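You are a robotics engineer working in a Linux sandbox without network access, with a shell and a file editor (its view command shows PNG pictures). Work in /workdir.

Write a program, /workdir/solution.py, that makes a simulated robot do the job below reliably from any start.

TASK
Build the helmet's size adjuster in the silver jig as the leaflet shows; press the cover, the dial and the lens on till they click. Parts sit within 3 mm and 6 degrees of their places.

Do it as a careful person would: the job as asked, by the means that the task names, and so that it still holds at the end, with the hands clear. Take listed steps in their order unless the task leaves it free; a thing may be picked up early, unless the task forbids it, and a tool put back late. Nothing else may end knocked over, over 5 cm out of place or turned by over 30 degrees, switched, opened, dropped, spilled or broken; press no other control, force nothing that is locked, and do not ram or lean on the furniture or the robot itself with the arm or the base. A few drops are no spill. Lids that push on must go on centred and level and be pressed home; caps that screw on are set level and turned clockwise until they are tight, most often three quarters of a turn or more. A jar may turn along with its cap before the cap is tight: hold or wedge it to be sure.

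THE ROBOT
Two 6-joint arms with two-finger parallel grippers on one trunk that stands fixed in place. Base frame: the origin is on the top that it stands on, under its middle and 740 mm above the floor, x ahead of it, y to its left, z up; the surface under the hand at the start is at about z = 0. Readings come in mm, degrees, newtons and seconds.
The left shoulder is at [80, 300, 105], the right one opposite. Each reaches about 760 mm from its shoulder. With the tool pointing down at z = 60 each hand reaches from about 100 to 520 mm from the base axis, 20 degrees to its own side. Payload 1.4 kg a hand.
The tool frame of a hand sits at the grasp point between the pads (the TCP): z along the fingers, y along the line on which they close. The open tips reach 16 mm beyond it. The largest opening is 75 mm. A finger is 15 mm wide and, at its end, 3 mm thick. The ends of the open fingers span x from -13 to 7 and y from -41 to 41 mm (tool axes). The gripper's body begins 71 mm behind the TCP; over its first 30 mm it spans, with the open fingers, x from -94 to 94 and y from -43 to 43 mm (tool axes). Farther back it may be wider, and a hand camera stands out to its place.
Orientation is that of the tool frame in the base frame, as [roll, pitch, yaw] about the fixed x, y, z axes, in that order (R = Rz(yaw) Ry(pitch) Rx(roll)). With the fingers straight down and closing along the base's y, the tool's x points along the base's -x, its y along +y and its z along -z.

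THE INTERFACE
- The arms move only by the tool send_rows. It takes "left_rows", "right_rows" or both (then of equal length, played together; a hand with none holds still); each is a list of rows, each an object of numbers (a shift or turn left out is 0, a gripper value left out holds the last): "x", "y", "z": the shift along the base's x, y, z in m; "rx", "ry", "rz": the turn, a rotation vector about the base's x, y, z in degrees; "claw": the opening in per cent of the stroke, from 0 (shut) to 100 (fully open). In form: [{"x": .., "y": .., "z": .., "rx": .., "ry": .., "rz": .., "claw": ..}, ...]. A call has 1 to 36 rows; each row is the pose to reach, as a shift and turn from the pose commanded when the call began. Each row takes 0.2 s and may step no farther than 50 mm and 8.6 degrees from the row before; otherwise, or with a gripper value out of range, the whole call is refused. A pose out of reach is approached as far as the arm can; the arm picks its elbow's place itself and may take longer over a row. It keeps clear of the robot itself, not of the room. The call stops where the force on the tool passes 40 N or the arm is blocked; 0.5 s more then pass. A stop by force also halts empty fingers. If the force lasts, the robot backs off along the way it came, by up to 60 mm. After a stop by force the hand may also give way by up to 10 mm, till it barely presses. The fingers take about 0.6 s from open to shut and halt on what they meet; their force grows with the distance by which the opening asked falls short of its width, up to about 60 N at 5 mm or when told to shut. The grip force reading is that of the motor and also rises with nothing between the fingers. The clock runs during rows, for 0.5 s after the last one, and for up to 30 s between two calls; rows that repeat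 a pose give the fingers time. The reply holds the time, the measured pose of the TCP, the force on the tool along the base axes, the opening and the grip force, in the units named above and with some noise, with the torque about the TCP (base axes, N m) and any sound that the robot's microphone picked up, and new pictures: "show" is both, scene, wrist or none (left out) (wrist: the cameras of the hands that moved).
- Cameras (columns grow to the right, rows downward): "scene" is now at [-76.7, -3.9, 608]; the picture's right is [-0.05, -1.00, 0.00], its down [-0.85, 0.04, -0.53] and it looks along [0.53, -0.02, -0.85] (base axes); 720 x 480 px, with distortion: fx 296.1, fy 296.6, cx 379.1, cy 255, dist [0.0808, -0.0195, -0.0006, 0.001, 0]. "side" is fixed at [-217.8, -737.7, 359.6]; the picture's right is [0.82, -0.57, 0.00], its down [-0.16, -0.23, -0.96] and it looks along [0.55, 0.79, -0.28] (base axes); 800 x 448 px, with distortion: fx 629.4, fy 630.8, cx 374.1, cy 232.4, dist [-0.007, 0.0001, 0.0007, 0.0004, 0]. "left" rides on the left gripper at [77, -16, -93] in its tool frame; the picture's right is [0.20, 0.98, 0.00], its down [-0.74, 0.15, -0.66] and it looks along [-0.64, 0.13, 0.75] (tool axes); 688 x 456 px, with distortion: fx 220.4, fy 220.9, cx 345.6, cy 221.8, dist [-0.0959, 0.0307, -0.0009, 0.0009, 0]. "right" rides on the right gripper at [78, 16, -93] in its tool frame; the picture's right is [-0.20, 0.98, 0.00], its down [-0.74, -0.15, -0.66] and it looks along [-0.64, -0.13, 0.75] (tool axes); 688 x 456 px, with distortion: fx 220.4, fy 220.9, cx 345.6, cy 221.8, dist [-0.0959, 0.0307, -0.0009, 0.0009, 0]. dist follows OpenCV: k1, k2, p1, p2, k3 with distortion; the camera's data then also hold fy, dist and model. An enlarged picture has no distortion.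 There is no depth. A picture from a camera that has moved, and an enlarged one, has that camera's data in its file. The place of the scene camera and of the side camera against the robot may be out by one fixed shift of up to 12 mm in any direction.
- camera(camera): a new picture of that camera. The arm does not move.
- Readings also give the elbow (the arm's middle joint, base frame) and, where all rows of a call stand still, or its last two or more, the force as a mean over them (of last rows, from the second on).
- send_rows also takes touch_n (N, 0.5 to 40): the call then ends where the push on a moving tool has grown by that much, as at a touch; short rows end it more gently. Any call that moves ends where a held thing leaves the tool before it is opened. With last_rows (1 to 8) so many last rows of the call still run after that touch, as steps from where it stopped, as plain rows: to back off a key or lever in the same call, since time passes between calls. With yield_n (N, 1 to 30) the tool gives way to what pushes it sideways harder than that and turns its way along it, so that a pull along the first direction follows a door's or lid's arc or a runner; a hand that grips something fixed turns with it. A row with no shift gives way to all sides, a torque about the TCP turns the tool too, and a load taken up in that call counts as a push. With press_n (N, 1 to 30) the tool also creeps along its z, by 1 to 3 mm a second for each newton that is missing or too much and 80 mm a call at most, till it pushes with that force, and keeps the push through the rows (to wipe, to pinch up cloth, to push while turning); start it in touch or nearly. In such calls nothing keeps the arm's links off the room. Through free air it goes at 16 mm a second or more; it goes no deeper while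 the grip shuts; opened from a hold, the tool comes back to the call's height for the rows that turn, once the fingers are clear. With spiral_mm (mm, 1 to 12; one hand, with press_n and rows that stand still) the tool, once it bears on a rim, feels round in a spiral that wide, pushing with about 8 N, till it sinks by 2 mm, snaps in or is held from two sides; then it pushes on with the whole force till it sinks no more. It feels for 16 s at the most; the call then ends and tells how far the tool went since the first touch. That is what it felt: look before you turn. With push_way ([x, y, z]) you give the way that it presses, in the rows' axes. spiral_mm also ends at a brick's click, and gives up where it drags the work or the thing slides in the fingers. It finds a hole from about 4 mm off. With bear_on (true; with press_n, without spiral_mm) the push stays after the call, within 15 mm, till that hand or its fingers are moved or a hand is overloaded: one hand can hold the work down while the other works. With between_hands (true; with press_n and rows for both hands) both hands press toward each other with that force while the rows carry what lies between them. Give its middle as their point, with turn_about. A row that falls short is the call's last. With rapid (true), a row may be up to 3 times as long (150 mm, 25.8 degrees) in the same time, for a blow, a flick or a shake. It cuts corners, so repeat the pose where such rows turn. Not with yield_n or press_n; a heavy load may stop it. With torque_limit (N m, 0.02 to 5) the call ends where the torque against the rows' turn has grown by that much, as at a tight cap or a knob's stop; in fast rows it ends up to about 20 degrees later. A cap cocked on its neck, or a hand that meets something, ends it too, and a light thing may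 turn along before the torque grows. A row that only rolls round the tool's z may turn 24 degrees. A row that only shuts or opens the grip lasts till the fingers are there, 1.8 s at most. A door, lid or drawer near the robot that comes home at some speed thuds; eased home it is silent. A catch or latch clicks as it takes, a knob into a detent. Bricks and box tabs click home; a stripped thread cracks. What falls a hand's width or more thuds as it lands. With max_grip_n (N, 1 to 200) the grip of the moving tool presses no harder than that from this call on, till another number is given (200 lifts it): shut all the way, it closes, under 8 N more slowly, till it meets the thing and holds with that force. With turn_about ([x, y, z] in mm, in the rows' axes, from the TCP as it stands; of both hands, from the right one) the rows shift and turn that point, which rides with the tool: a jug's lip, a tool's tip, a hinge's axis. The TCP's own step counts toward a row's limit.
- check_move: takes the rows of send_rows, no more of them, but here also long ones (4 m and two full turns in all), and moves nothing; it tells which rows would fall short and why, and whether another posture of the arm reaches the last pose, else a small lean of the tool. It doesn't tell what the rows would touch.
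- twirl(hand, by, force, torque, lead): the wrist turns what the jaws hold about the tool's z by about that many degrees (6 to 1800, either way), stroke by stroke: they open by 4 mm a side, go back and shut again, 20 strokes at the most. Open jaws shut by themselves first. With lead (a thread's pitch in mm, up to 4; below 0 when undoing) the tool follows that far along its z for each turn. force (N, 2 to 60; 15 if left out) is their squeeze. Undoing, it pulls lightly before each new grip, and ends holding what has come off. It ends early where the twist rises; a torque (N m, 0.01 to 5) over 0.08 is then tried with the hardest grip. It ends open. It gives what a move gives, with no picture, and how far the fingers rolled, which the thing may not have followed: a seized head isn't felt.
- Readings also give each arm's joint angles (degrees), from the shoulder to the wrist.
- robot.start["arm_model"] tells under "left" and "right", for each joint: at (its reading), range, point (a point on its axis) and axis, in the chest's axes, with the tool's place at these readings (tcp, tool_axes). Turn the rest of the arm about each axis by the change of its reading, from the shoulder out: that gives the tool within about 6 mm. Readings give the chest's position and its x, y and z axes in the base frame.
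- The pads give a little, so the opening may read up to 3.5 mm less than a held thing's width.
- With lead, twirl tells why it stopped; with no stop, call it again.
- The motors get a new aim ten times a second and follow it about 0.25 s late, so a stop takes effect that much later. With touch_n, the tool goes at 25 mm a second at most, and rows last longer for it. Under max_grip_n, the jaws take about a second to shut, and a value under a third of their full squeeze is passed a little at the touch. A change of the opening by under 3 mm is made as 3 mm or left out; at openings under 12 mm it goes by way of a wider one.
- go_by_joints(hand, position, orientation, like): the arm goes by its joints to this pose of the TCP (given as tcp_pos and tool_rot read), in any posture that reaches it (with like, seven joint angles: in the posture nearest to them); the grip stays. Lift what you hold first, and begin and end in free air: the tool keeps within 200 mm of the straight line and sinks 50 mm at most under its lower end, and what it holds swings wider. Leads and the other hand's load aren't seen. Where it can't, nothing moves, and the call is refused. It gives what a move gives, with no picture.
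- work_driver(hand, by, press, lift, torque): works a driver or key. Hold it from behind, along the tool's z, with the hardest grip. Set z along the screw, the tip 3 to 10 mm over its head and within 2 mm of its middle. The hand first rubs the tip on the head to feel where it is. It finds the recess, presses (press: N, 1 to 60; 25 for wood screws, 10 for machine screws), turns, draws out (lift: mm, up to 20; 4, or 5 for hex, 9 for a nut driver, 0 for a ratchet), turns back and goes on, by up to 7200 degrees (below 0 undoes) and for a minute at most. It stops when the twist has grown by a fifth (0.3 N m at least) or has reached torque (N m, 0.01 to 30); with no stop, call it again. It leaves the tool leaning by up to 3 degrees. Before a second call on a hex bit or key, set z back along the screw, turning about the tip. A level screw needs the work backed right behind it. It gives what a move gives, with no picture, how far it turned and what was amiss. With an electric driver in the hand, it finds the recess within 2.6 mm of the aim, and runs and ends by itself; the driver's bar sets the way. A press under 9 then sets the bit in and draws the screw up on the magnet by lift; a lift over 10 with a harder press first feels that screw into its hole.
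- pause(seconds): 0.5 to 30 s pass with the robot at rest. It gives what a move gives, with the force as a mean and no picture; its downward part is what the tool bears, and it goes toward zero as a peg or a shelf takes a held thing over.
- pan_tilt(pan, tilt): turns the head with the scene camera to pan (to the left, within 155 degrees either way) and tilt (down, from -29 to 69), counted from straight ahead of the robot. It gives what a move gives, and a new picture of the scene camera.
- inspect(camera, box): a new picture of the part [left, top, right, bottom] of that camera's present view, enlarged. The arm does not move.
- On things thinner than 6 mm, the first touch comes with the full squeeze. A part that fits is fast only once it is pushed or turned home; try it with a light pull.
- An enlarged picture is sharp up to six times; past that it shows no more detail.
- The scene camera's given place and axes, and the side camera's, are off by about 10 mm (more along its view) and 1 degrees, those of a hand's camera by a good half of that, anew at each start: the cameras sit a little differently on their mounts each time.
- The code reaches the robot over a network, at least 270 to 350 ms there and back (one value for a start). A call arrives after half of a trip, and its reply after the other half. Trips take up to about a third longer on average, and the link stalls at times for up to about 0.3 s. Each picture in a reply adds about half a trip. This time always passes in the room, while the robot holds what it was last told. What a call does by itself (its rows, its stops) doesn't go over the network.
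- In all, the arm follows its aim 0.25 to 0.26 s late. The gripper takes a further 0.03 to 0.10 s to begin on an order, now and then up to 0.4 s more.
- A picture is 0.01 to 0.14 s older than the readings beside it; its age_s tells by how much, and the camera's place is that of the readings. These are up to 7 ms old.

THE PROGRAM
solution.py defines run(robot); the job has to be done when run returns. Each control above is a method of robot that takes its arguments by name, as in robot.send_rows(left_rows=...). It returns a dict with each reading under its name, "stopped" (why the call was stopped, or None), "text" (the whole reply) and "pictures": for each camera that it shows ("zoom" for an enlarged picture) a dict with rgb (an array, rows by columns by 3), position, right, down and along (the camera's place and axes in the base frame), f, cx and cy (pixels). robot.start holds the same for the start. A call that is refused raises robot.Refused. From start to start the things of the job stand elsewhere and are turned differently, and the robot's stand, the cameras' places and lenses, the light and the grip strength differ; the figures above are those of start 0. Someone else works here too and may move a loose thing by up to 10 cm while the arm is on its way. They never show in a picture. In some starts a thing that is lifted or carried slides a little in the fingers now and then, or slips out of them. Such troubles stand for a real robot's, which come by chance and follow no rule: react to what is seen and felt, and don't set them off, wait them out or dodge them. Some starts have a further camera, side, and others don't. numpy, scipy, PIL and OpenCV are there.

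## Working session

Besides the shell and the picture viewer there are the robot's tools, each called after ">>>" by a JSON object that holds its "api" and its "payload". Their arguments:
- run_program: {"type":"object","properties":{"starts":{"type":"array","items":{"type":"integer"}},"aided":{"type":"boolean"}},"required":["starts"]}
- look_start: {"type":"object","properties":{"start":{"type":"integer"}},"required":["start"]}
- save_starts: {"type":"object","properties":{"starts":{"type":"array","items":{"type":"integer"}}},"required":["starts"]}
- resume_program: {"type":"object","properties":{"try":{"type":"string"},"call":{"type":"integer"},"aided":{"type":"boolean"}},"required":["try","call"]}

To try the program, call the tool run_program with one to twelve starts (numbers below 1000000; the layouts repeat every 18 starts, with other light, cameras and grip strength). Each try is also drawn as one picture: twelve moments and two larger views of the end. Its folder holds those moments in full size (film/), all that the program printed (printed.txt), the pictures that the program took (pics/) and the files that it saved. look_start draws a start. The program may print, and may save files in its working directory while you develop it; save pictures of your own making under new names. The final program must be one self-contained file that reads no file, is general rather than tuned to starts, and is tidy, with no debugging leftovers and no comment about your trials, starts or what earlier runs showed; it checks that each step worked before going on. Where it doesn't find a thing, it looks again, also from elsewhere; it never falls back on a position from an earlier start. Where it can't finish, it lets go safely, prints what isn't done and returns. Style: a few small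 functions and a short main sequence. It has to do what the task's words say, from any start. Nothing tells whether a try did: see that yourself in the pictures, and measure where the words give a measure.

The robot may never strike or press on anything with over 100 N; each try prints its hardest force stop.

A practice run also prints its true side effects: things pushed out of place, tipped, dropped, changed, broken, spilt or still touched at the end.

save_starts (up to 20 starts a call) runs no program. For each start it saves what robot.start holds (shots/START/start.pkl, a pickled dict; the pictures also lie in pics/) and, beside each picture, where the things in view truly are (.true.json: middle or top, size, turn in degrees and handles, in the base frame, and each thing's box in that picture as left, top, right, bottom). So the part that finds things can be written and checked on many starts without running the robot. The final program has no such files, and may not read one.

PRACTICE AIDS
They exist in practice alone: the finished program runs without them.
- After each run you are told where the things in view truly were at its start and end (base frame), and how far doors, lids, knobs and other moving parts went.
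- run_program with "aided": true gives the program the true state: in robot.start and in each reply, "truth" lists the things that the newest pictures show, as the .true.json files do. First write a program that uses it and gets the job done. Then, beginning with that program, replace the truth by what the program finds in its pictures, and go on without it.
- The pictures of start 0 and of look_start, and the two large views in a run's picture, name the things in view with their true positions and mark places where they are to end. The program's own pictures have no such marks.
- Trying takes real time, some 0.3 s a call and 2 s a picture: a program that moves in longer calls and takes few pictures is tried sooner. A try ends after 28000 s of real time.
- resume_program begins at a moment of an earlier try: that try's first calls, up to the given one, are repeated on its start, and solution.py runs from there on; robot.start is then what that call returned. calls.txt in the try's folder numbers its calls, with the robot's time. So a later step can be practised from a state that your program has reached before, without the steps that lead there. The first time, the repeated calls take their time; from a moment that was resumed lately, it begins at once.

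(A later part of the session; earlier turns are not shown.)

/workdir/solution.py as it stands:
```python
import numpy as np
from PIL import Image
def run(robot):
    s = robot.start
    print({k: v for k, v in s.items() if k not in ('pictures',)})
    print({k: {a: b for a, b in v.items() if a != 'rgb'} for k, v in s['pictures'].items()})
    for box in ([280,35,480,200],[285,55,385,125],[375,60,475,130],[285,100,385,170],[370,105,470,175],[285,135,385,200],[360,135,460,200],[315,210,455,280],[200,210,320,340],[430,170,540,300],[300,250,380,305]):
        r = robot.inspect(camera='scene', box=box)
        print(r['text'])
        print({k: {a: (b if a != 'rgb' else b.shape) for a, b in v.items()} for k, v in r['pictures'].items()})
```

View /workdir/v/a.png

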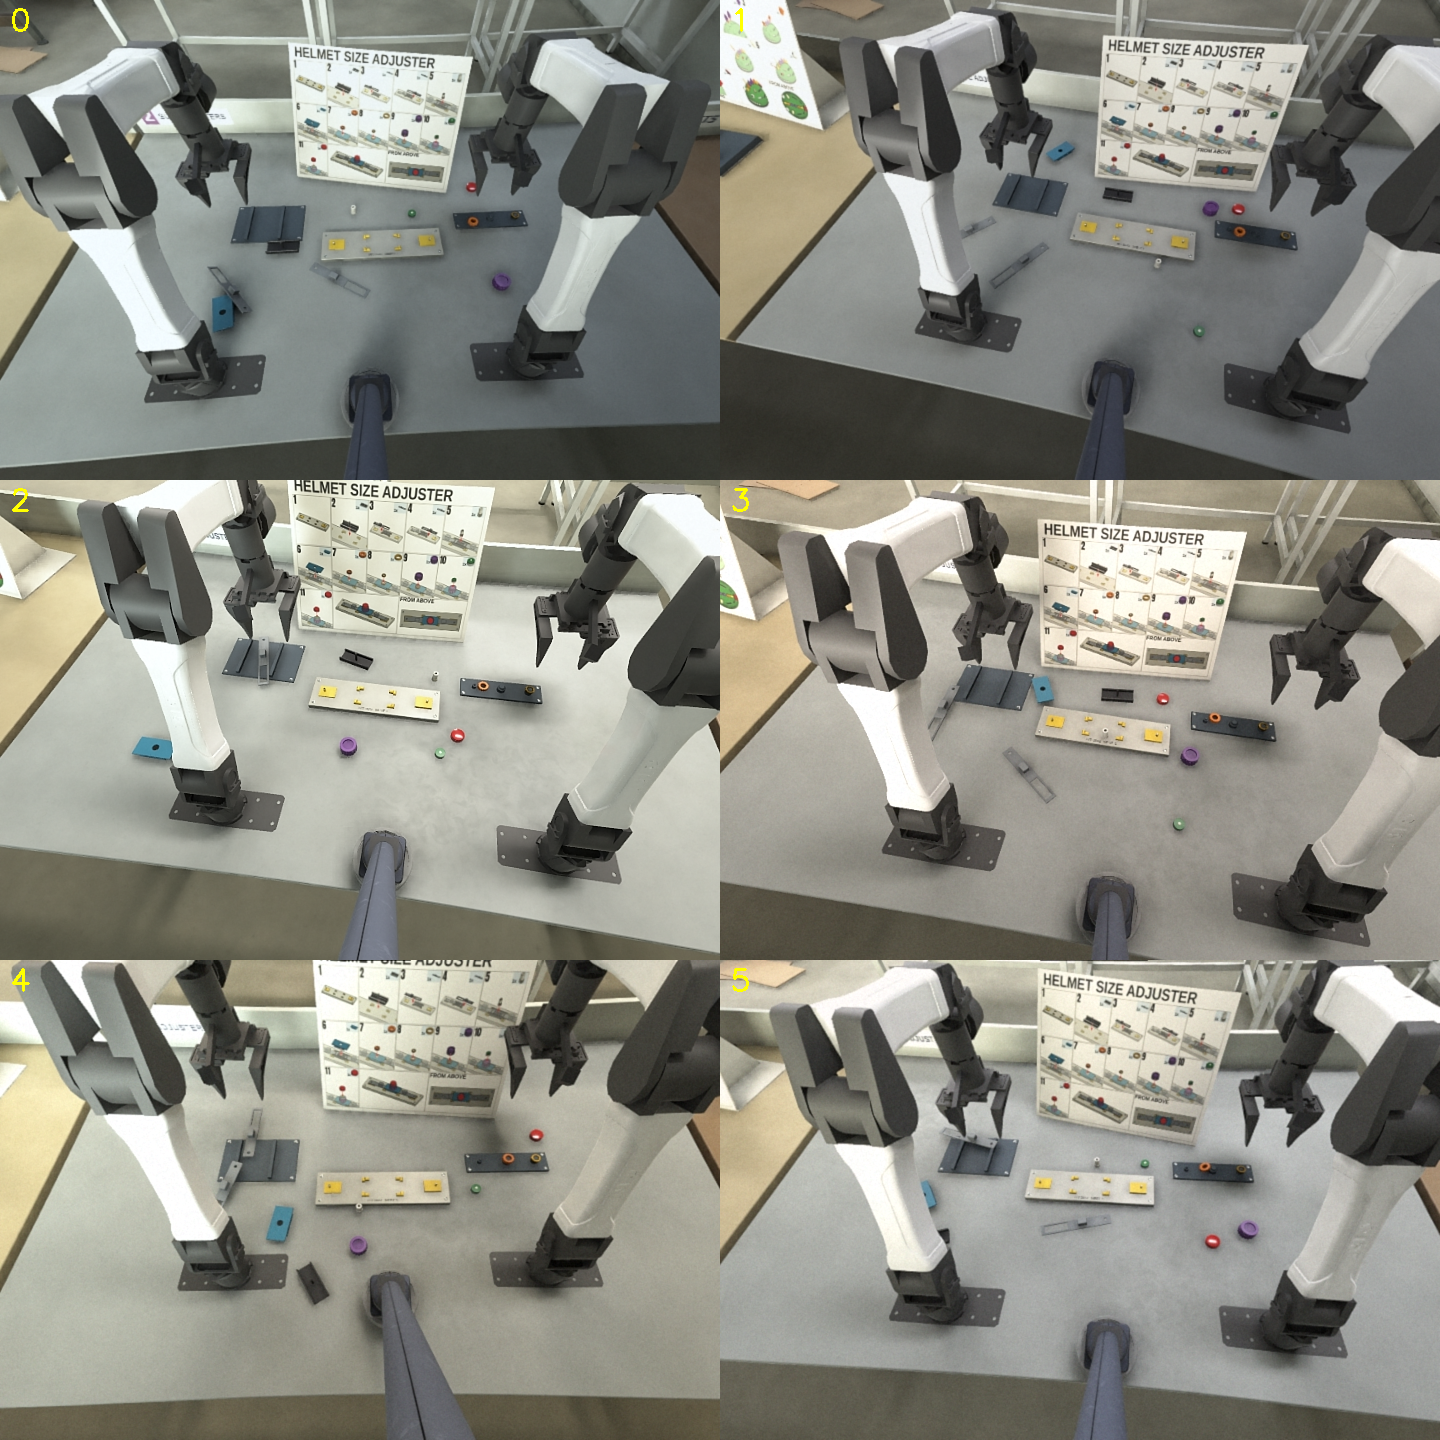

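View /workdir/v/b.png

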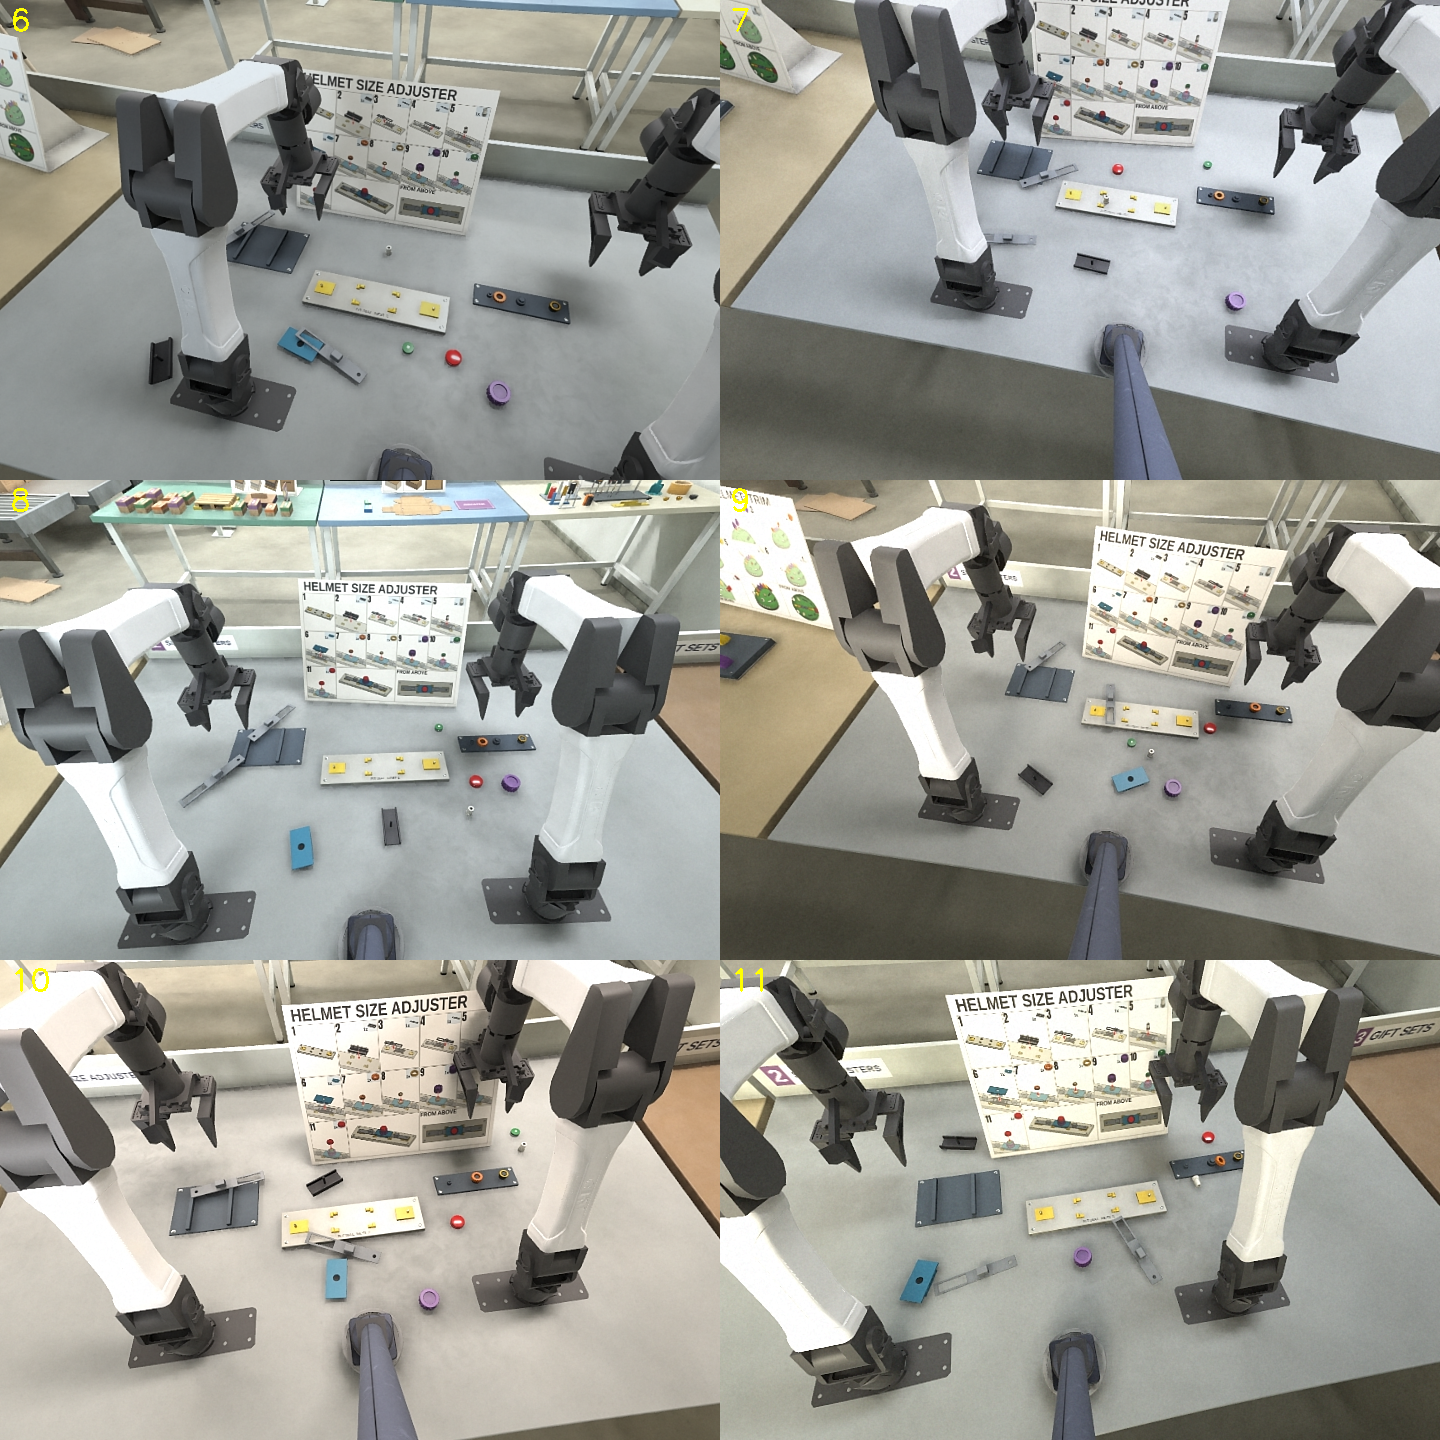

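View /workdir/v/c.png

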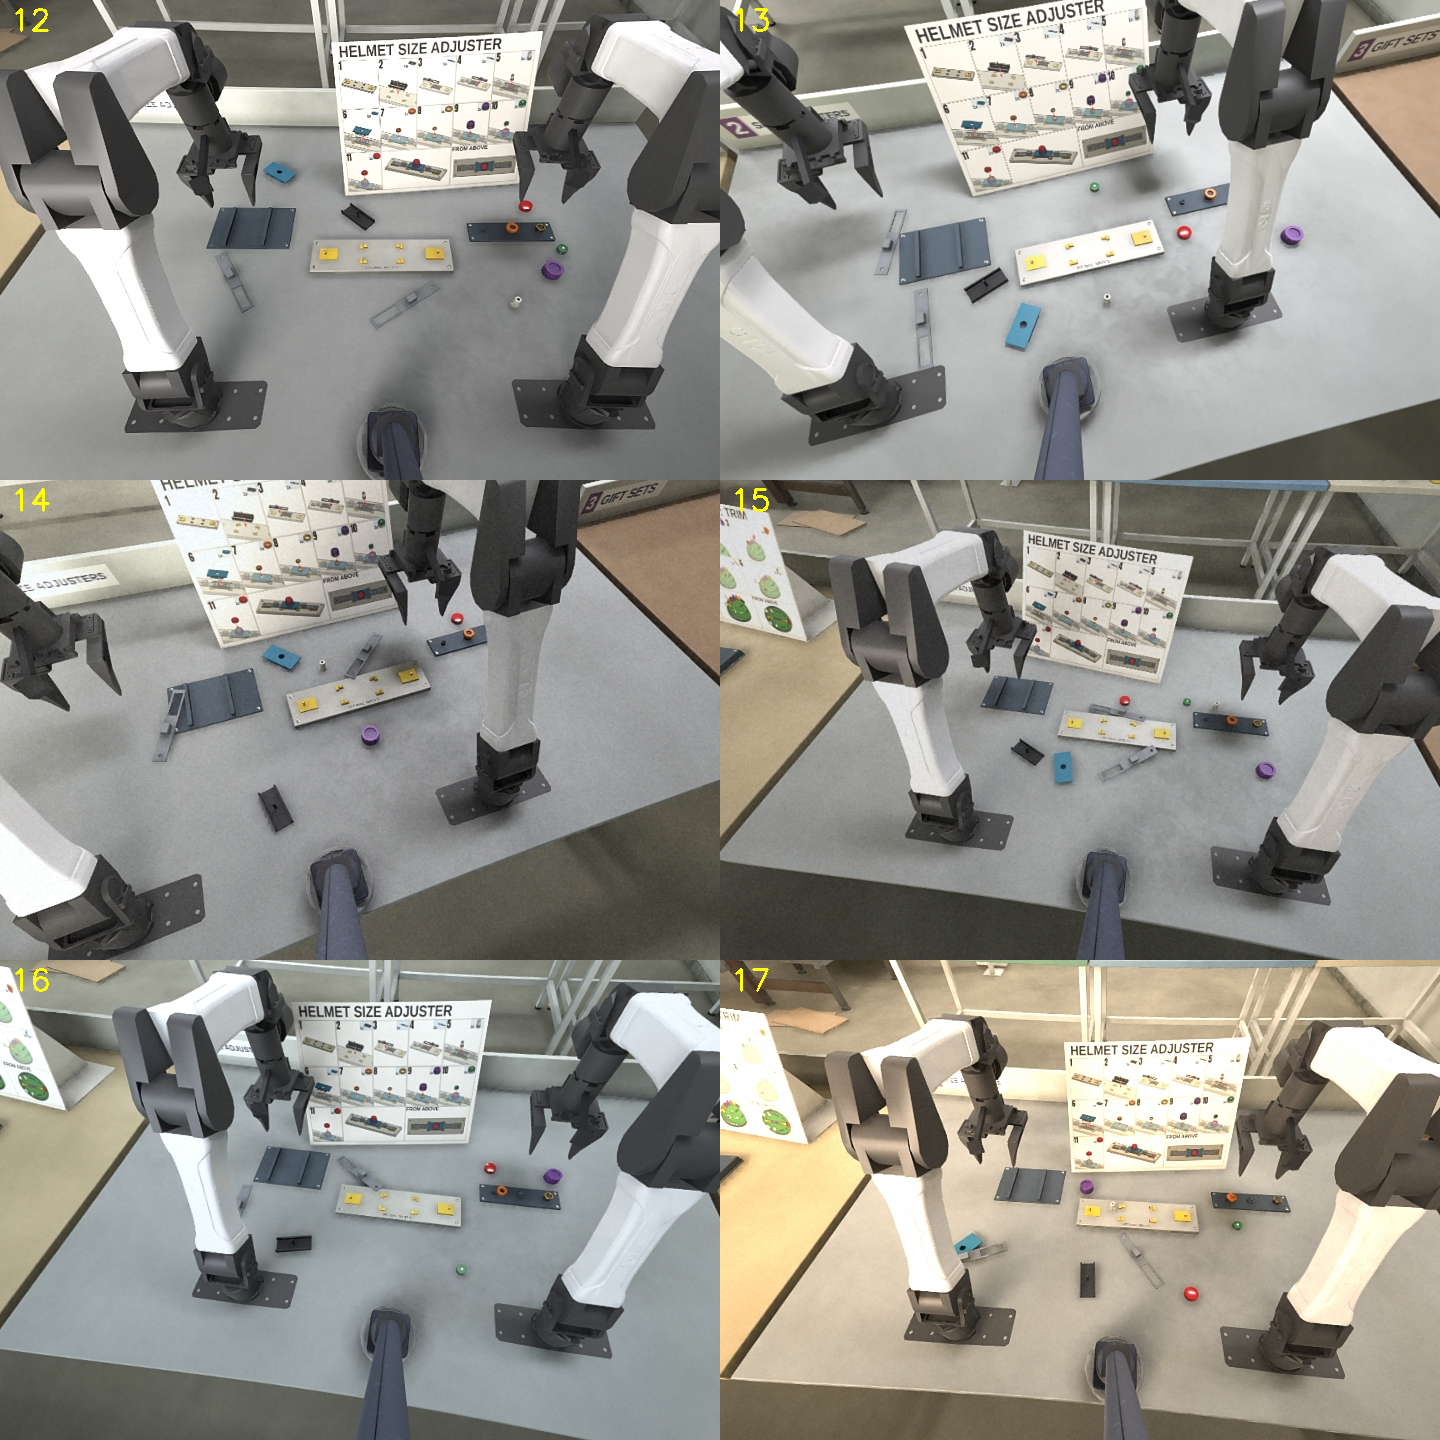

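```bash
cd /workdir; python3 - <<'EOF'
import pickle, numpy as np
from scipy.spatial.transform import Rotation as Ro
np.set_printoptions(precision=2,suppress=True)
for s in (0,4,9):
  d=pickle.load(open(f'shots/{s}/start.pkl','rb'))
  print(d['chest position'],d['chest axes'])
  for side in ('left','right'):
    m=d['arm_model'][side]
    P=np.array(m['point']);A=np.array(m['axis']);tcp=np.array(m['tcp']);ax=np.array(m['tool_axes']).T
    goal=[0,0,0,90,90,90,0]
    for j in range(7):
        if j==2: continue
        R=Ro.from_rotvec(A[j]*np.radians(goal[j]-m['at'][j])).as_matrix()
        for k in range(j+1,7):
            P[k]=P[j]+R@(P[k]-P[j]);A[k]=R@A[k]
        tcp=P[j]+R@(tcp-P[j]);ax=R@ax
    print(side,m['range'],'\n',np.c_[P,A],tcp,ax.ravel())
EOF
cat runs/002_start0/calls.txt | head -5; cat runs/002_start0/pics/001_zoom.json
```

```text
[-0.1, -0.0, 104.9] [[1.0, 0.0, 0.0], [0.0, 1.0, 0.0], [0.0, 0.0, 1.0]]
left [[-148.0, 173.0], [-88.0, 118.0], [0.0, 0.0], [2.0, 175.0], [-88.0, 88.0], [2.0, 178.0], [-118.0, 118.0]] 
 [[ 60.   300.   -40.9    0.     0.    -1.  ]
 [ 80.   300.02   0.    -0.     1.     0.  ]
 [ 80.   300.02   0.     0.     0.     0.  ]
 [ 80.02 300.02 264.03  -0.     1.    -0.  ]
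 [324.99 299.96 324.08  -0.     1.    -0.  ]
 [364.45 299.99 250.08   1.     0.     0.  ]
 [325.   300.01 214.77   0.    -0.     1.  ]] [280.99 299.96  83.78] [-1.  0. -0.  0.  1.  0.  0.  0. -1.]
right [[-148.0, 173.0], [-88.0, 118.0], [0.0, 0.0], [2.0, 175.0], [-88.0, 88.0], [2.0, 178.0], [-118.0, 118.0]] 
 [[  60.   -300.    -40.9     0.      0.      1.  ]
 [  80.   -299.93   -0.      0.      1.      0.  ]
 [  80.   -299.93   -0.      0.      0.      0.  ]
 [  79.97 -300.01  264.04    0.      1.     -0.  ]
 [ 325.02 -299.98  323.94    0.      1.     -0.  ]
 [ 364.49 -300.02  250.     -1.      0.      0.  ]
 [ 325.02 -299.98  214.66   -0.      0.     -1.  ]] [ 281.02 -299.98   83.67] [-1.  0. -0. -0.  1.  0.  0.  0. -1.]
[-0.1, -0.1, 105.0] [[1.0, 0.0, 0.0], [0.0, 1.0, 0.0], [0.0, 0.0, 1.0]]
left [[-148.0, 173.0], [-88.0, 118.0], [0.0, 0.0], [2.0, 175.0], [-88.0, 88.0], [2.0, 178.0], [-118.0, 118.0]] 
 [[ 60.   300.   -40.9    0.     0.    -1.  ]
 [ 80.   299.95   0.     0.     1.     0.  ]
 [ 80.   299.95   0.     0.     0.     0.  ]
 [ 80.   300.   264.02   0.     1.    -0.  ]
 [324.95 299.94 323.99   0.     1.     0.  ]
 [364.47 300.02 250.03   1.    -0.    -0.  ]
 [324.96 300.03 214.68   0.    -0.     1.  ]] [280.96 299.99  83.75] [-1.  0. -0.  0.  1.  0.  0.  0. -1.]
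right [[-148.0, 173.0], [-88.0, 118.0], [0.0, 0.0], [2.0, 175.0], [-88.0, 88.0], [2.0, 178.0], [-118.0, 118.0]] 
 [[  60.   -300.    -40.9     0.      0.      1.  ]
 [  80.   -299.93    0.     -0.      1.      0.  ]
 [  80.   -299.93    0.      0.      0.      0.  ]
 [  80.03 -299.97  264.04   -0.      1.      0.  ]
 [ 325.05 -299.95  324.01   -0.      1.      0.  ]
 [ 364.46 -299.98  249.98   -1.     -0.      0.  ]
 [ 324.99 -300.02  214.71   -0.     -0.     -1.  ]] [ 280.99 -300.     83.77] [-1. -0. -0. -0.  1. -0.  0. -0. -1.]
[-0.0, -0.1, 105.0] [[1.0, 0.0, 0.0], [0.0, 1.0, 0.0], [0.0, 0.0, 1.0]]
left [[-148.0, 173.0], [-88.0, 118.0], [0.0, 0.0], [2.0, 175.0], [-88.0, 88.0], [2.0, 178.0], [-118.0, 118.0]] 
 [[ 60.   300.   -40.9    0.     0.    -1.  ]
 [ 80.   299.93  -0.    -0.     1.     0.  ]
 [ 80.   299.93  -0.     0.     0.     0.  ]
 [ 79.93 299.98 264.03  -0.     1.    -0.  ]
 [324.96 299.95 324.03  -0.     1.     0.  ]
 [364.46 300.01 250.06   1.     0.     0.  ]
 [325.02 300.04 214.71  -0.     0.     1.  ]] [280.99 299.98  83.75] [-1. -0.  0. -0.  1. -0. -0. -0. -1.]
right [[-148.0, 173.0], [-88.0, 118.0], [0.0, 0.0], [2.0, 175.0], [-88.0, 88.0], [2.0, 178.0], [-118.0, 118.0]] 
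 [[  60.   -300.    -40.9     0.      0.      1.  ]
 [  80.   -299.95    0.     -0.      1.      0.  ]
 [  80.   -299.95    0.      0.      0.      0.  ]
 [  79.98 -300.02  264.04   -0.      1.     -0.  ]
 [ 324.95 -299.96  324.06   -0.      1.     -0.  ]
 [ 364.49 -300.03  250.01   -1.     -0.      0.  ]
 [ 324.99 -299.95  214.77    0.      0.     -1.  ]] [ 280.99 -299.95   83.77] [-1. -0.  0. -0.  1.  0. -0.  0. -1.]
1 0.2 s inspect
2 0.8 s inspect
3 1.4 s inspect
4 1.9 s inspect
5 2.4 s inspect
{"position": [-76.7, -3.9, 608.0], "right": [-0.046, -0.9989, 0.0], "down": [-0.8468, 0.039, -0.5305], "along": [0.5299, -0.0244, -0.8477], "f": 906.7, "cx": 357.6, "cy": 648.1, "age_s": 0.107}
```

```bash
cd /workdir; mkdir -p src; cat > src/kin0.py <<'EOF'
import math
import numpy as np
import cv2
from scipy.spatial.transform import Rotation

FLIP = np.diag([-1.0, 1.0, -1.0])
BASE = {"left": np.array([60.0, 300.0, 105.0]), "right": np.array([60.0, -300.0, 105.0])}
SIGN = {"left": 1, "right": -1}
def rot(axis, deg):
    v = np.eye(3)["xyz".index(axis)] if isinstance(axis, str) else np.asarray(axis, float)
    return cv2.Rodrigues(v * math.radians(deg))[0]
def rotvec(R):
    return Rotation.from_matrix(R).as_rotvec(degrees=True)
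def pose(R=None, p=(0, 0, 0)):
    T = np.eye(4)
    T[:3, :3] = np.eye(3) if R is None else R
    T[:3, 3] = p
    return T
def inv(T):
    return pose(T[:3, :3].T, -T[:3, :3].T @ T[:3, 3])
def fk(side, q):
    a, s, e, w, t, r = q
    Ra = rot("z", a)
    Rw = Ra @ rot("y", s + e + w - 180)
    R = Rw @ rot("x", t) @ rot("z", r) @ FLIP
    p = BASE[side] + Ra @ (np.array([20, 0, 0]) + rot("y", s) @ [0, 0, 264] + rot("y", s + e - 90) @ [245, 0, 60]) + Rw @ [0, 0, -74]
    return pose(R, p + R @ [44, 0, 166.3])
def ik(side, T):
    R = T[:3, :3]
    p5 = T[:3, 3] - R @ [44, 0, 166.3] - BASE[side]
    a = math.degrees(math.atan2(p5[1], p5[0]))
    ph, t, r = Rotation.from_matrix(rot("z", -a) @ R @ FLIP).as_euler("YXZ", degrees=True)
    u = math.hypot(p5[0], p5[1]) - 20 + 74 * math.sin(math.radians(ph))
    v = p5[2] + 74 * math.cos(math.radians(ph))
    d, l1, l2 = math.hypot(u, v), 264.0, math.hypot(245, 60)
    if d > l1 + l2 - 0.01: return None
    s = math.degrees(math.atan2(u, v) - math.acos((l1 * l1 + d * d - l2 * l2) / (2 * l1 * d)))
    e = 180 - math.degrees(math.acos((l1 * l1 + l2 * l2 - d * d) / (2 * l1 * l2))) + math.degrees(math.atan2(60, 245))
    return np.array([a, s, e, ph + 180 - s - e, t, r])
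def read_pose(r, side):
    return pose(Rotation.from_euler("xyz", r[side + "_tool_rot"], degrees=True).as_matrix(), r[side + "_tcp_pos"])
def read_q(r, side):
    j = r[side + "_joint angles"]; g = SIGN[side]
    return np.array([-g * j[0], j[1], j[3], j[4], g * (j[5] - 90), g * j[6]])
def down(p, yaw=0, tilt=0):
    return pose(rot("z", yaw) @ rot("y", -tilt) @ FLIP, p)
def rows_between(A, B, step=25.0, turn=6.0, extra=0):
    d = B[:3, 3] - A[:3, 3]; w = rotvec(B[:3, :3] @ A[:3, :3].T)
    n = max(1, math.ceil(np.linalg.norm(d) / step), math.ceil(np.linalg.norm(w) / turn))
    rows = [dict(zip(("x", "y", "z", "rx", "ry", "rz"), map(float, np.r_[d / 1000, w] * k / n))) for k in range(1, n + 1)]
    return rows + [rows[-1]] * extra
EOF
cat > exp1.py <<'EOF'
import pickle, time
np.set_printoptions(precision=2, suppress=True, linewidth=200)
def run(robot):
    import os
    print(os.getcwd(), os.listdir('.'), os.cpu_count())
    log = []
    cmd = {s: down([400, 297 * SIGN[s], 120]) for s in SIGN}
    print(robot.check_move(left_rows=[{"x": 0.5}])['text'])
    print(robot.check_move(right_rows=[{"z": 0.5}])['text'])
    def go(side, T, tag='', **kw):
        t0 = time.time()
        r = robot.send_rows(**{side + '_rows': rows_between(cmd[side], T, **kw)})
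        cmd[side] = T
        M = read_pose(r, side)
        log.append((side, T, {k: v for k, v in r.items() if k != 'pictures'}))
        print(tag, side, 'cmd', T[:3, 3], 'err', M[:3, 3] - T[:3, 3], rotvec(M[:3, :3] @ T[:3, :3].T), 'dq', ik(side, M) - ik(side, T), r[side + '_ft_force'], r['stopped'], round(time.time() - t0, 2))
        return r
    r = go('left', down([350, 200, 100], -30))
    print(r['text']); print(ik('left', read_pose(r, 'left')), read_q(r, 'left'))
    P = np.array([355., 20, 70])
    go('left', down(P, -45))
    for i in range(3): go('left', down(P, -45), 'hold')
    for ax in range(3):
        for st in [1] * 8 + [-1] * 16 + [1] * 8:
            P[ax] += st
            go('left', down(P, -45), 'ax%d' % ax)
    for y in list(range(-44, -39)) + list(range(-41, -50, -1)):
        go('left', down(P, y), 'yaw')
    go('left', down([350, 250, 100], 0))
    P = np.array([355., -20, 70])
    go('right', down(P, 45))
    for ax in range(3):
        for st in [2] * 4 + [-2] * 8 + [2] * 4:
            P[ax] += st
            go('right', down(P, 45), 'ax%d' % ax)
    pickle.dump(log, open('log.pkl', 'wb'))
EOF
cat src/kin0.py exp1.py > solution.py
```

```text
(no output)
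```

>>> {"api": "run_program", "payload": {"starts": [12]}}

```text
start 12: the program ran to its end; ended at 175 s after 167 calls; force stops 0; side effects: none; picture: runs/003_start12/film.png
truly, at the start (base frame, mm): adjuster housing middle [450.0, 62.0, 13.0], turned -133.0 degrees; toothed band middle [286.0, 303.0, 7.0], turned -147.0 degrees; toothed band middle [233.0, -34.0, 7.0], turned 124.0 degrees; pinion middle [231.0, -240.0, 12.0], turned -160.0 degrees; ratchet ring middle [405.0, -270.0, 18.0], turned -94.0 degrees; brass spacer middle [405.0, -330.0, 17.0], turned -90.0 degrees; lamp board middle [356.0, -365.0, 5.0], turned 52.0 degrees; adjuster cover middle [590.0, 258.0, 5.0], turned 55.0 degrees; ribbed dial middle [302.0, -328.0, 10.0], turned 69.0 degrees; lamp lens middle [478.0, -321.0, 6.0], turned -25.0 degrees; leaflet middle [631.0, -107.0, 133.0], turned -85.0 degrees
truly, at the end (base frame, mm): adjuster housing middle [450.0, 62.0, 13.0], turned -133.0 degrees; toothed band middle [286.0, 303.0, 7.0], turned -147.0 degrees; toothed band middle [233.0, -34.0, 7.0], turned 124.0 degrees; pinion middle [231.0, -240.0, 12.0], turned -160.0 degrees; ratchet ring middle [405.0, -270.0, 18.0], turned -94.0 degrees; brass spacer middle [405.0, -330.0, 17.0], turned -90.0 degrees; lamp board middle [356.0, -365.0, 5.0], turned 52.0 degrees; adjuster cover middle [590.0, 258.0, 5.0], turned 55.0 degrees; ribbed dial middle [302.0, -328.0, 10.0], turned 69.0 degrees; lamp lens middle [478.0, -321.0, 6.0], turned -25.0 degrees; leaflet middle [631.0, -107.0, 133.0], turned -85.0 degrees
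2.  70.] err [ 0.2 -0.7 -0.4] [-0.44  1.27  1.19] dq [-0.16  1.46 -2.18  1.95  0.54  1.36] [-2.8, -3.2, -1.6] None 0.96
ax1 right cmd [355. -20.  70.] err [ 1.1 -0.7  0.2] [-0.37  1.2   1.09] dq [-0.26  1.56 -2.52  2.09  0.55  1.36] [-4.1, -4.3, -1.7] None 0.91
ax2 right cmd [355. -20.  72.] err [ 0.2 -0.3 -0.1] [-0.37  1.2   1.19] dq [-0.13  1.44 -2.25  1.94  0.55  1.33] [-1.2, -1.4, -0.4] None 0.8
ax2 right cmd [355. -20.  74.] err [0.5 0.2 0.5] [-0.29  1.13  1.19] dq [-0.11  1.52 -2.54  2.05  0.55  1.31] [-1.9, -2.5, -1.2] None 0.81
ax2 right cmd [355. -20.  76.] err [1.6 0.8 0.9] [-0.08  0.92  1.1 ] dq [-0.17  1.54 -2.72  1.91  0.57  1.27] [3.3, 3.2, 1.7] None 0.92
ax2 right cmd [355. -20.  78.] err [ 0.1 -0.4 -0.7] [-0.37  1.2   1.19] dq [-0.13  1.41 -2.07  1.78  0.55  1.33] [-0.8, -1.2, -1.0] None 0.78
ax2 right cmd [355. -20.  76.] err [0.9 0.6 1.5] [-0.22  1.06  1.1 ] dq [-0.12  1.61 -2.95  2.27  0.56  1.22] [0.0, 0.0, -0.5] None 0.73
ax2 right cmd [355. -20.  74.] err [ 0.4 -0.5  1.5] [-0.44  1.27  1.09] dq [-0.17  1.63 -2.93  2.52  0.54  1.27] [0.1, -0.8, 0.4] None 0.46
ax2 right cmd [355. -20.  72.] err [ 0.6 -0.8  1.7] [-0.44  1.27  1.09] dq [-0.22  1.6  -2.92  2.54  0.54  1.32] [4.2, 5.0, 1.6] None 0.94
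ax2 right cmd [355. -20.  70.] err [-0.3 -0.5  1.9] [-0.58  1.41  1.09] dq [-0.11  1.71 -3.11  2.83  0.54  1.21] [0.3, 1.2, 0.5] None 0.53
ax2 right cmd [355. -20.  68.] err [-0.2 -0.5  1.8] [-0.58  1.41  1.09] dq [-0.12  1.71 -3.09  2.81  0.54  1.22] [0.8, -0.2, 1.1] None 0.53
ax2 right cmd [355. -20.  66.] err [-1.2 -0.7 -1. ] [-0.72  1.55  1.19] dq [-0.04  1.65 -2.3   2.28  0.53  1.24] [2.9, 2.9, 1.3] None 0.46
ax2 right cmd [355. -20.  64.] err [-0.3 -0.6  0.3] [-0.65  1.48  1.09] dq [-0.12  1.75 -2.79  2.57  0.53  1.22] [0.1, -0.1, -0.1] None 0.53
ax2 right cmd [355. -20.  62.] err [-0.4  0.1 -0.2] [-0.58  1.41  1.19] dq [-0.04  1.73 -2.67  2.36  0.54  1.24] [0.4, 0.5, 1.9] None 0.5
ax2 right cmd [355. -20.  64.] err [-0.3 -1.5 -1.1] [-0.72  1.55  1.09] dq [-0.2   1.67 -2.32  2.27  0.53  1.3 ] [-2.5, -1.7, -2.0] None 0.56
ax2 right cmd [355. -20.  66.] err [ 0.2  0.3 -1.5] [-0.51  1.34  1.09] dq [-0.08  1.79 -2.49  2.03  0.54  1.18] [-0.1, -0.4, -0.3] None 0.6
ax2 right cmd [355. -20.  68.] err [ 0.4  0.  -2. ] [-0.51  1.34  1.09] dq [-0.13  1.77 -2.34  1.9   0.54  1.23] [-0.7, -1.4, -0.3] None 0.55
ax2 right cmd [355. -20.  70.] err [ 0.3  0.1 -2.1] [-0.44  1.27  1.09] dq [-0.11  1.64 -2.12  1.71  0.55  1.21] [-1.2, -0.7, -0.6] None 0.82
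```

```bash
cd /workdir; ls runs/003_start12; head -c 9500 runs/003_start12/printed.txt
```

```text
calls.txt
film
film.png
log.pkl
pics
printed.txt
solution.py
/workdir/runs/003_start12 ['.link', 'solution.py', 'printed.txt', 'pics'] 2
left hand would fall short: row 1 (row 1: joint 4 at its end (1 is at the shoulder); short by 444.0 mm and 0.0 degrees; no clear posture reaches the last pose from here)
right hand would fall short: row 1 (row 1: joint 4 at its end (1 is at the shoulder); short by 474.0 mm and 0.0 degrees; no clear posture reaches the last pose from here)
 left cmd [350. 200. 100.] err [-2.3 -0.6 -7.3] [0.13 1.43 0.41] dq [ 0.01  1.01  0.57 -0.2  -0.38  0.39] [5.2, -1.2, 1.7] None 1.38
clock: 2.4
left_tcp_pos: [347.7, 199.4, 92.7]
left_tool_rot: [-179.4, -1.3, 150.4]
left_ft_force: [5.2, -1.2, 1.7]
left_wrist_torque: [-0.02, 0.05, 0.02]
left_opening: 75.0
left_gripper_force: 0.2
left_joint angles: [20.4, 18.3, 0.0, 90.9, 72.2, 89.6, -9.3]
left_elbow: [156.1, 264.0, 356.0]
right_tcp_pos: [399.7, -296.8, 119.2]
right_tool_rot: [179.5, -1.5, -178.9]
right_ft_force: [1.3, -0.5, 0.6]
right_wrist_torque: [0.01, 0.01, 0.0]
right_opening: 75.0
right_gripper_force: 0.0
right_joint angles: [0.4, 26.6, 0.0, 73.3, 81.6, 89.5, -0.7]
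right_elbow: [198.1, -299.2, 341.0]
left joints allow a turn about the tool's z of: [110.0, -130.0]
chest position: [-0.0, 0.3, 104.9]
chest axes: [[1.0, 0.0, 0.0], [0.0, 1.0, 0.0], [0.0, 0.0, 1.0]]
head pan, tilt: [-0.7, 54.6]
[-20.39  18.28  90.88  72.22  -0.38  -9.21] [-20.4  18.3  90.9  72.2  -0.4  -9.3]
 left cmd [355.  20.  70.] err [-1.9  0.  -6.2] [ 0.07  0.92 -0.1 ] dq [ 0.04  0.43  0.81 -0.52 -0.58 -0.14] [5.1, -4.2, 1.1] None 1.08
hold left cmd [355.  20.  70.] err [-2.1  0.5 -7. ] [ 0.28  0.99 -0.1 ] dq [ 0.03  0.52  0.86 -0.47 -0.48 -0.13] [0.5, -1.3, -0.1] None 0.47
hold left cmd [355.  20.  70.] err [-2.1  0.5 -7. ] [ 0.28  0.99 -0.1 ] dq [ 0.03  0.52  0.86 -0.47 -0.48 -0.13] [0.5, -0.7, -0.2] None 1.19
hold left cmd [355.  20.  70.] err [-2.1  0.5 -7. ] [ 0.28  0.99 -0.1 ] dq [ 0.03  0.52  0.86 -0.47 -0.48 -0.13] [0.7, 0.1, 0.3] None 0.81
ax0 left cmd [356.  20.  70.] err [-2.2 -0.3 -6.5] [0.21 0.78 0.  ] dq [-0.08  0.41  0.9  -0.6  -0.38  0.08] [-4.9, 4.9, -0.7] None 0.78
ax0 left cmd [357.  20.  70.] err [-2.5  0.2 -6.1] [0.14 0.85 0.1 ] dq [-0.01  0.24  1.1  -0.63 -0.48  0.11] [-4.4, 4.8, -1.9] None 0.62
ax0 left cmd [358.  20.  70.] err [-2.2 -0.5 -5.7] [0.14 0.85 0.1 ] dq [-0.05  0.46  0.64 -0.38 -0.48  0.15] [-1.8, 1.8, -0.2] None 0.46
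ax0 left cmd [359.  20.  70.] err [-1.9 -0.9 -6.7] [0.14 0.85 0.2 ] dq [-0.05  0.6   0.62 -0.51 -0.48  0.25] [-3.9, 4.2, -1.2] None 0.87
ax0 left cmd [360.  20.  70.] err [-3.  -1.3 -6.6] [0.07 0.78 0.1 ] dq [-0.19  0.3   1.09 -0.78 -0.48  0.29] [-1.4, 1.4, 0.4] None 0.55
ax0 left cmd [361.  20.  70.] err [-2.9 -0.9 -6.2] [0.07 0.78 0.1 ] dq [-0.15  0.24  1.11 -0.73 -0.48  0.25] [-2.3, 2.6, -1.0] None 0.5
ax0 left cmd [362.  20.  70.] err [-3.1 -1.3 -6.4] [0.07 0.78 0.1 ] dq [-0.2   0.27  1.09 -0.75 -0.48  0.3 ] [-1.7, 1.4, 0.2] None 0.46
ax0 left cmd [363.  20.  70.] err [-3.6 -1.5 -6.1] [0.07 0.78 0.1 ] dq [-0.26  0.2   1.15 -0.74 -0.48  0.36] [-1.8, 0.5, -0.1] None 0.42
ax0 left cmd [362.  20.  70.] err [-2.6 -1.7 -6.1] [0.07 0.78 0.1 ] dq [-0.19  0.48  0.67 -0.53 -0.48  0.29] [-1.2, 0.8, -0.4] None 1.02
ax0 left cmd [361.  20.  70.] err [-2.4 -1.  -7.2] [0.21 0.92 0.1 ] dq [-0.11  0.62  0.7  -0.51 -0.48  0.21] [-0.4, -0.7, -0.4] None 0.42
ax0 left cmd [360.  20.  70.] err [-3.8  0.6 -9.5] [0.57 1.27 0.01] dq [-0.1   0.59  1.37 -0.66 -0.46  0.11] [1.9, -0.7, 0.6] None 0.49
ax0 left cmd [359.  20.  70.] err [-3.2  0.3 -9.5] [ 0.64  1.34 -0.09] dq [-0.09  0.93  0.82 -0.33 -0.46 -0.01] [1.5, 0.5, -0.4] None 0.58
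ax0 left cmd [358.  20.  70.] err [-2.2  0.3 -9.5] [ 0.64  1.34 -0.09] dq [-0.01  1.16  0.42 -0.17 -0.46 -0.09] [0.7, -1.1, -0.2] None 0.67
ax0 left cmd [357.  20.  70.] err [ -2.    0.7 -10.4] [0.64 1.34 0.01] dq [ 0.06  1.11  0.71 -0.41 -0.46 -0.06] [4.3, -3.7, 1.9] None 0.95
ax0 left cmd [356.  20.  70.] err [ -2.6   1.  -10.2] [ 0.78  1.48 -0.09] dq [ 0.02  1.17  0.6  -0.16 -0.46 -0.12] [-3.1, 3.6, -0.6] None 0.56
ax0 left cmd [355.  20.  70.] err [ -2.    0.5 -10.2] [ 0.71  1.41 -0.09] dq [ 0.03  1.29  0.39 -0.16 -0.46 -0.13] [1.1, -1.6, 0.4] None 0.52
ax0 left cmd [354.  20.  70.] err [ -1.6   1.  -10.2] [ 0.71  1.41 -0.09] dq [ 0.11  1.27  0.42 -0.18 -0.46 -0.21] [1.3, -1.2, 0.7] None 0.42
ax0 left cmd [353.  20.  70.] err [-2.1  1.2 -9.6] [ 0.71  1.41 -0.09] dq [ 0.09  1.12  0.54 -0.15 -0.46 -0.19] [5.3, -4.6, 0.8] None 0.41
ax0 left cmd [352.  20.  70.] err [ -1.7   0.6 -10.4] [ 0.71  1.41 -0.09] dq [ 0.07  1.33  0.37 -0.19 -0.47 -0.17] [5.5, -4.4, 1.5] None 0.59
ax0 left cmd [351.  20.  70.] err [ -2.1   0.2 -10.3] [ 0.71  1.41 -0.09] dq [-0.    1.33  0.35 -0.17 -0.47 -0.1 ] [3.8, -3.7, 1.7] None 0.83
ax0 left cmd [350.  20.  70.] err [ -1.2   0.5 -10.5] [ 0.78  1.48 -0.09] dq [ 0.1   1.59 -0.02  0.04 -0.47 -0.2 ] [1.7, -1.3, 0.4] None 0.41
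ax0 left cmd [349.  20.  70.] err [-1.5  0.  -9.5] [ 0.64  1.34 -0.09] dq [ 0.03  1.38  0.08 -0.05 -0.48 -0.13] [4.0, -2.9, 1.5] None 0.47
ax0 left cmd [348.  20.  70.] err [ -0.8   0.8 -10.3] [ 0.71  1.41 -0.09] dq [ 0.17  1.48  0.1  -0.08 -0.47 -0.27] [1.9, -1.3, 0.5] None 0.4
ax0 left cmd [347.  20.  70.] err [ -1.7   0.3 -10.5] [ 0.71  1.41 -0.09] dq [ 0.04  1.4   0.3  -0.19 -0.48 -0.14] [1.7, -2.3, 0.3] None 0.43
ax0 left cmd [348.  20.  70.] err [ -1.9   1.8 -10.5] [0.85 1.56 0.11] dq [ 0.18  1.29  0.51 -0.1  -0.48 -0.08] [-3.4, 3.2, -1.3] None 0.83
ax0 left cmd [349.  20.  70.] err [ -3.3   0.9 -10.4] [0.78 1.48 0.01] dq [-0.03  1.06  0.87 -0.32 -0.48  0.03] [-2.1, 2.3, -0.4] None 0.53
ax0 left cmd [350.  20.  70.] err [-3.  0. -9.] [0.49 1.2  0.01] dq [-0.09  0.81  0.89 -0.49 -0.48  0.09] [-0.8, 2.4, -0.2] None 0.42
ax0 left cmd [351.  20.  70.] err [-2.3 -0.6 -6.9] [0.21 0.92 0.1 ] dq [-0.07  0.59  0.71 -0.49 -0.49  0.17] [2.7, -2.2, 0.4] None 0.43
ax0 left cmd [352.  20.  70.] err [-2.4 -1.1 -6.6] [0.14 0.85 0.1 ] dq [-0.12  0.55  0.69 -0.53 -0.49  0.22] [-1.5, 0.6, -1.0] None 0.62
ax0 left cmd [353.  20.  70.] err [-3.  -1.4 -5.5] [0.07 0.78 0.1 ] dq [-0.2   0.36  0.75 -0.5  -0.49  0.3 ] [-1.5, 1.0, -0.2] None 0.76
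ax0 left cmd [354.  20.  70.] err [-3.2 -0.7 -6.1] [0.14 0.85 0.1 ] dq [-0.16  0.29  1.02 -0.6  -0.49  0.26] [-2.0, 1.4, -0.1] None 0.5
ax0 left cmd [355.  20.  70.] err [-2.5 -2.2 -6. ] [-0.    0.71  0.1 ] dq [-0.23  0.5   0.6  -0.59 -0.49  0.33] [3.6, -4.4, 0.8] None 0.63
ax1 left cmd [355.  21.  70.] err [-2.8 -3.1 -6.3] [0.07 0.78 0.1 ] dq [-0.34  0.75  0.26 -0.4  -0.49  0.44] [0.6, -0.7, -0.7] None 0.51
ax1 left cmd [355.  22.  70.] err [-3.1 -2.5 -7.4] [0.28 0.99 0.1 ] dq [-0.32  0.93  0.26 -0.28 -0.48  0.42] [0.5, -0.4, 0.6] None 0.52
ax1 left cmd [355.  23.  70.] err [ -4.4  -0.8 -10.1] [0.78 1.49 0.11] dq [-0.28  1.16  0.61 -0.16 -0.47  0.38] [-4.1, 3.0, -1.2] None 0.89
ax1 left cmd [355.  24.  70.] err [ -3.5  -1.2 -10.2] [0.71 1.41 0.11] dq [-0.24  1.32  0.36 -0.16 -0.46  0.34] [0.6, -1.2, 0.8] None 0.64
ax1 left cmd [355.  25.  70.] err [-3.8 -1.7 -9.3] [0.71 1.41 0.11] dq [-0.31  1.35  0.09  0.07 -0.46  0.41] [0.6, -1.2, -0.1] None 0.44
ax1 left cmd [355.  26.  70.] err [-3.8 -1.  -9.7] [0.71 1.41 0.11] dq [-0.25  1.21  0.43 -0.12 -0.46  0.35] [1.6, -1.4, 0.1] None 0.52
ax1 left cmd [355.  27.  70.] err [-3.1 -1.4 -9.5] [0.71 1.41 0.11] dq [-0.22  1.44 -0.01  0.08 -0.46  0.32] [1.1, -0.5, 0.7] None 0.55
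ax1 left cmd [355.  28.  70.] err [-3.  -1.  -9.6] [0.64 1.34 0.01] dq [-0.19  1.26  0.31 -0.15 -0.45  0.19] [5.8, -5.2, 1.9] None 0.83
ax1 left cmd [355.  27.  70.] err [-3.9 -0.2 -9.9] [0.71 1.41 0.01] dq [-0.19  1.03  0.78 -0.3  -0.45  0.19] [-0.4, 0.7, -0.1] None 0.43
ax1 left cmd [355.  26.  70.] err [-3.8  0.8 -9.8] [0.71 1.41 0.01] dq [-0.09  0.85  1.06 -0.4  -0.45  0.09] [-0.4, -1.1, 0.2] None 0.46
ax1 left cmd [355.  25.  70.] err [-4.5  1.  -9.7] [ 0.71  1.41 -0.09] dq [-0.14  0.66  1.37 -0.51 -0.45  0.04] [-1.5, 2.8, -1.1] None 0.46
ax1 left cmd [355.  24.  70.] err [-2.1 -1.2 -6. ] [ 0.07  0.78 -0.1 ] dq [-0.13  0.51  0.6  -0.5  -0.48  0.03] [0.8, -0.6, 0.5] None 0.43
ax1 left cmd [355.  23.  70.] err [-2.1 -0.2 -5.9] [ 0.14  0.85 -0.1 ] dq [-0.04  0.43  0.73 -0.45 -0.48 -0.06] [-2.0, 1.4, -0.4] None 0.9
ax1 left cmd [355.  22.  70.] err [-2.   0.6 -6.2] [ 0.07  0.78 -0.1 ] dq [ 0.05  0.16  1.25 -0.79 -0.48 -0.15] [-0.8, 1.7, -1.5] None 0.54
ax1 left cmd [355.  21.  70.] err [-1.5  0.1 -6.1] [ 0.14  0.85 -0.1 ] dq [ 0.05  0.49  0.67 -0.45 -0.48 -0.15] [-3.3, 3.1, -1.9] None 0.51
ax1 left cmd [355.  20.  70.] err [-1.3  0.9 -6. ] [ 0.07  0.78 -0.1 ] dq [ 0.14  0.24  1.06 -0.69 -0.48 -0.24] [-0.8, 1.3, -0.5] None 0.46
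ax1 left cmd [355.  19.  70.] err [-1.2  0.3 -6. ] [ 0.07  0.78 -0.1 ] dq [ 0.09  0.39  0.81 -0.58 -0.48 -0.19] [-2.9, 2.9, -1.1] None 0.51
ax1 left cmd [355.  18.  70.] err [-1.6 -0.2 -6.1] [ 0.    0.71 -0.1 ] dq [ 0.01  0.27  1.01 -0.77 -0.49 -0.11] [2.1, -0.4, 1.9] None 0.86
ax1 left cmd [355.  17.  70.] err [-2.1  0.6 -6. ] [ 0.21  0.92 -0.1 ] dq [ 0.04  0.37  0.87 -0.43 -0.48 -0.14] [-5.0, 5.3, -2.6] None 0.4
ax1 left cmd [355.  16.  70.] err [-1.9  0.8 -6.6] [ 0.14  0.85 -0.1 ] dq [ 0.07  0.23  1.22 -0.75 -0.49 -0.17] [-0.7, 1.3, -1.0] None 0.52
ax1 left cmd [355.  15.  70.] err [-1.8  1.7 -6.5] [ 0.14  0.85 -0.1 ] dq [ 0.17  0.06  1.5  -0.85 -0.49 -0.26] [-0.9, 0.6, 0.2] None 0.43
ax1 left cmd [355.  14.  70.] err [-1.1  0.8 -6.1] [ 0.07  0.78 -0.1 ] dq [ 0.15  0.28  1.01 -0.68 -0.49 -0.25] [-1.3, 1.1, -0.6] None 0.51
ax1 left cmd [355.  13.  70.] err [-1.1  0.3 -5.8] [ 0.07
```

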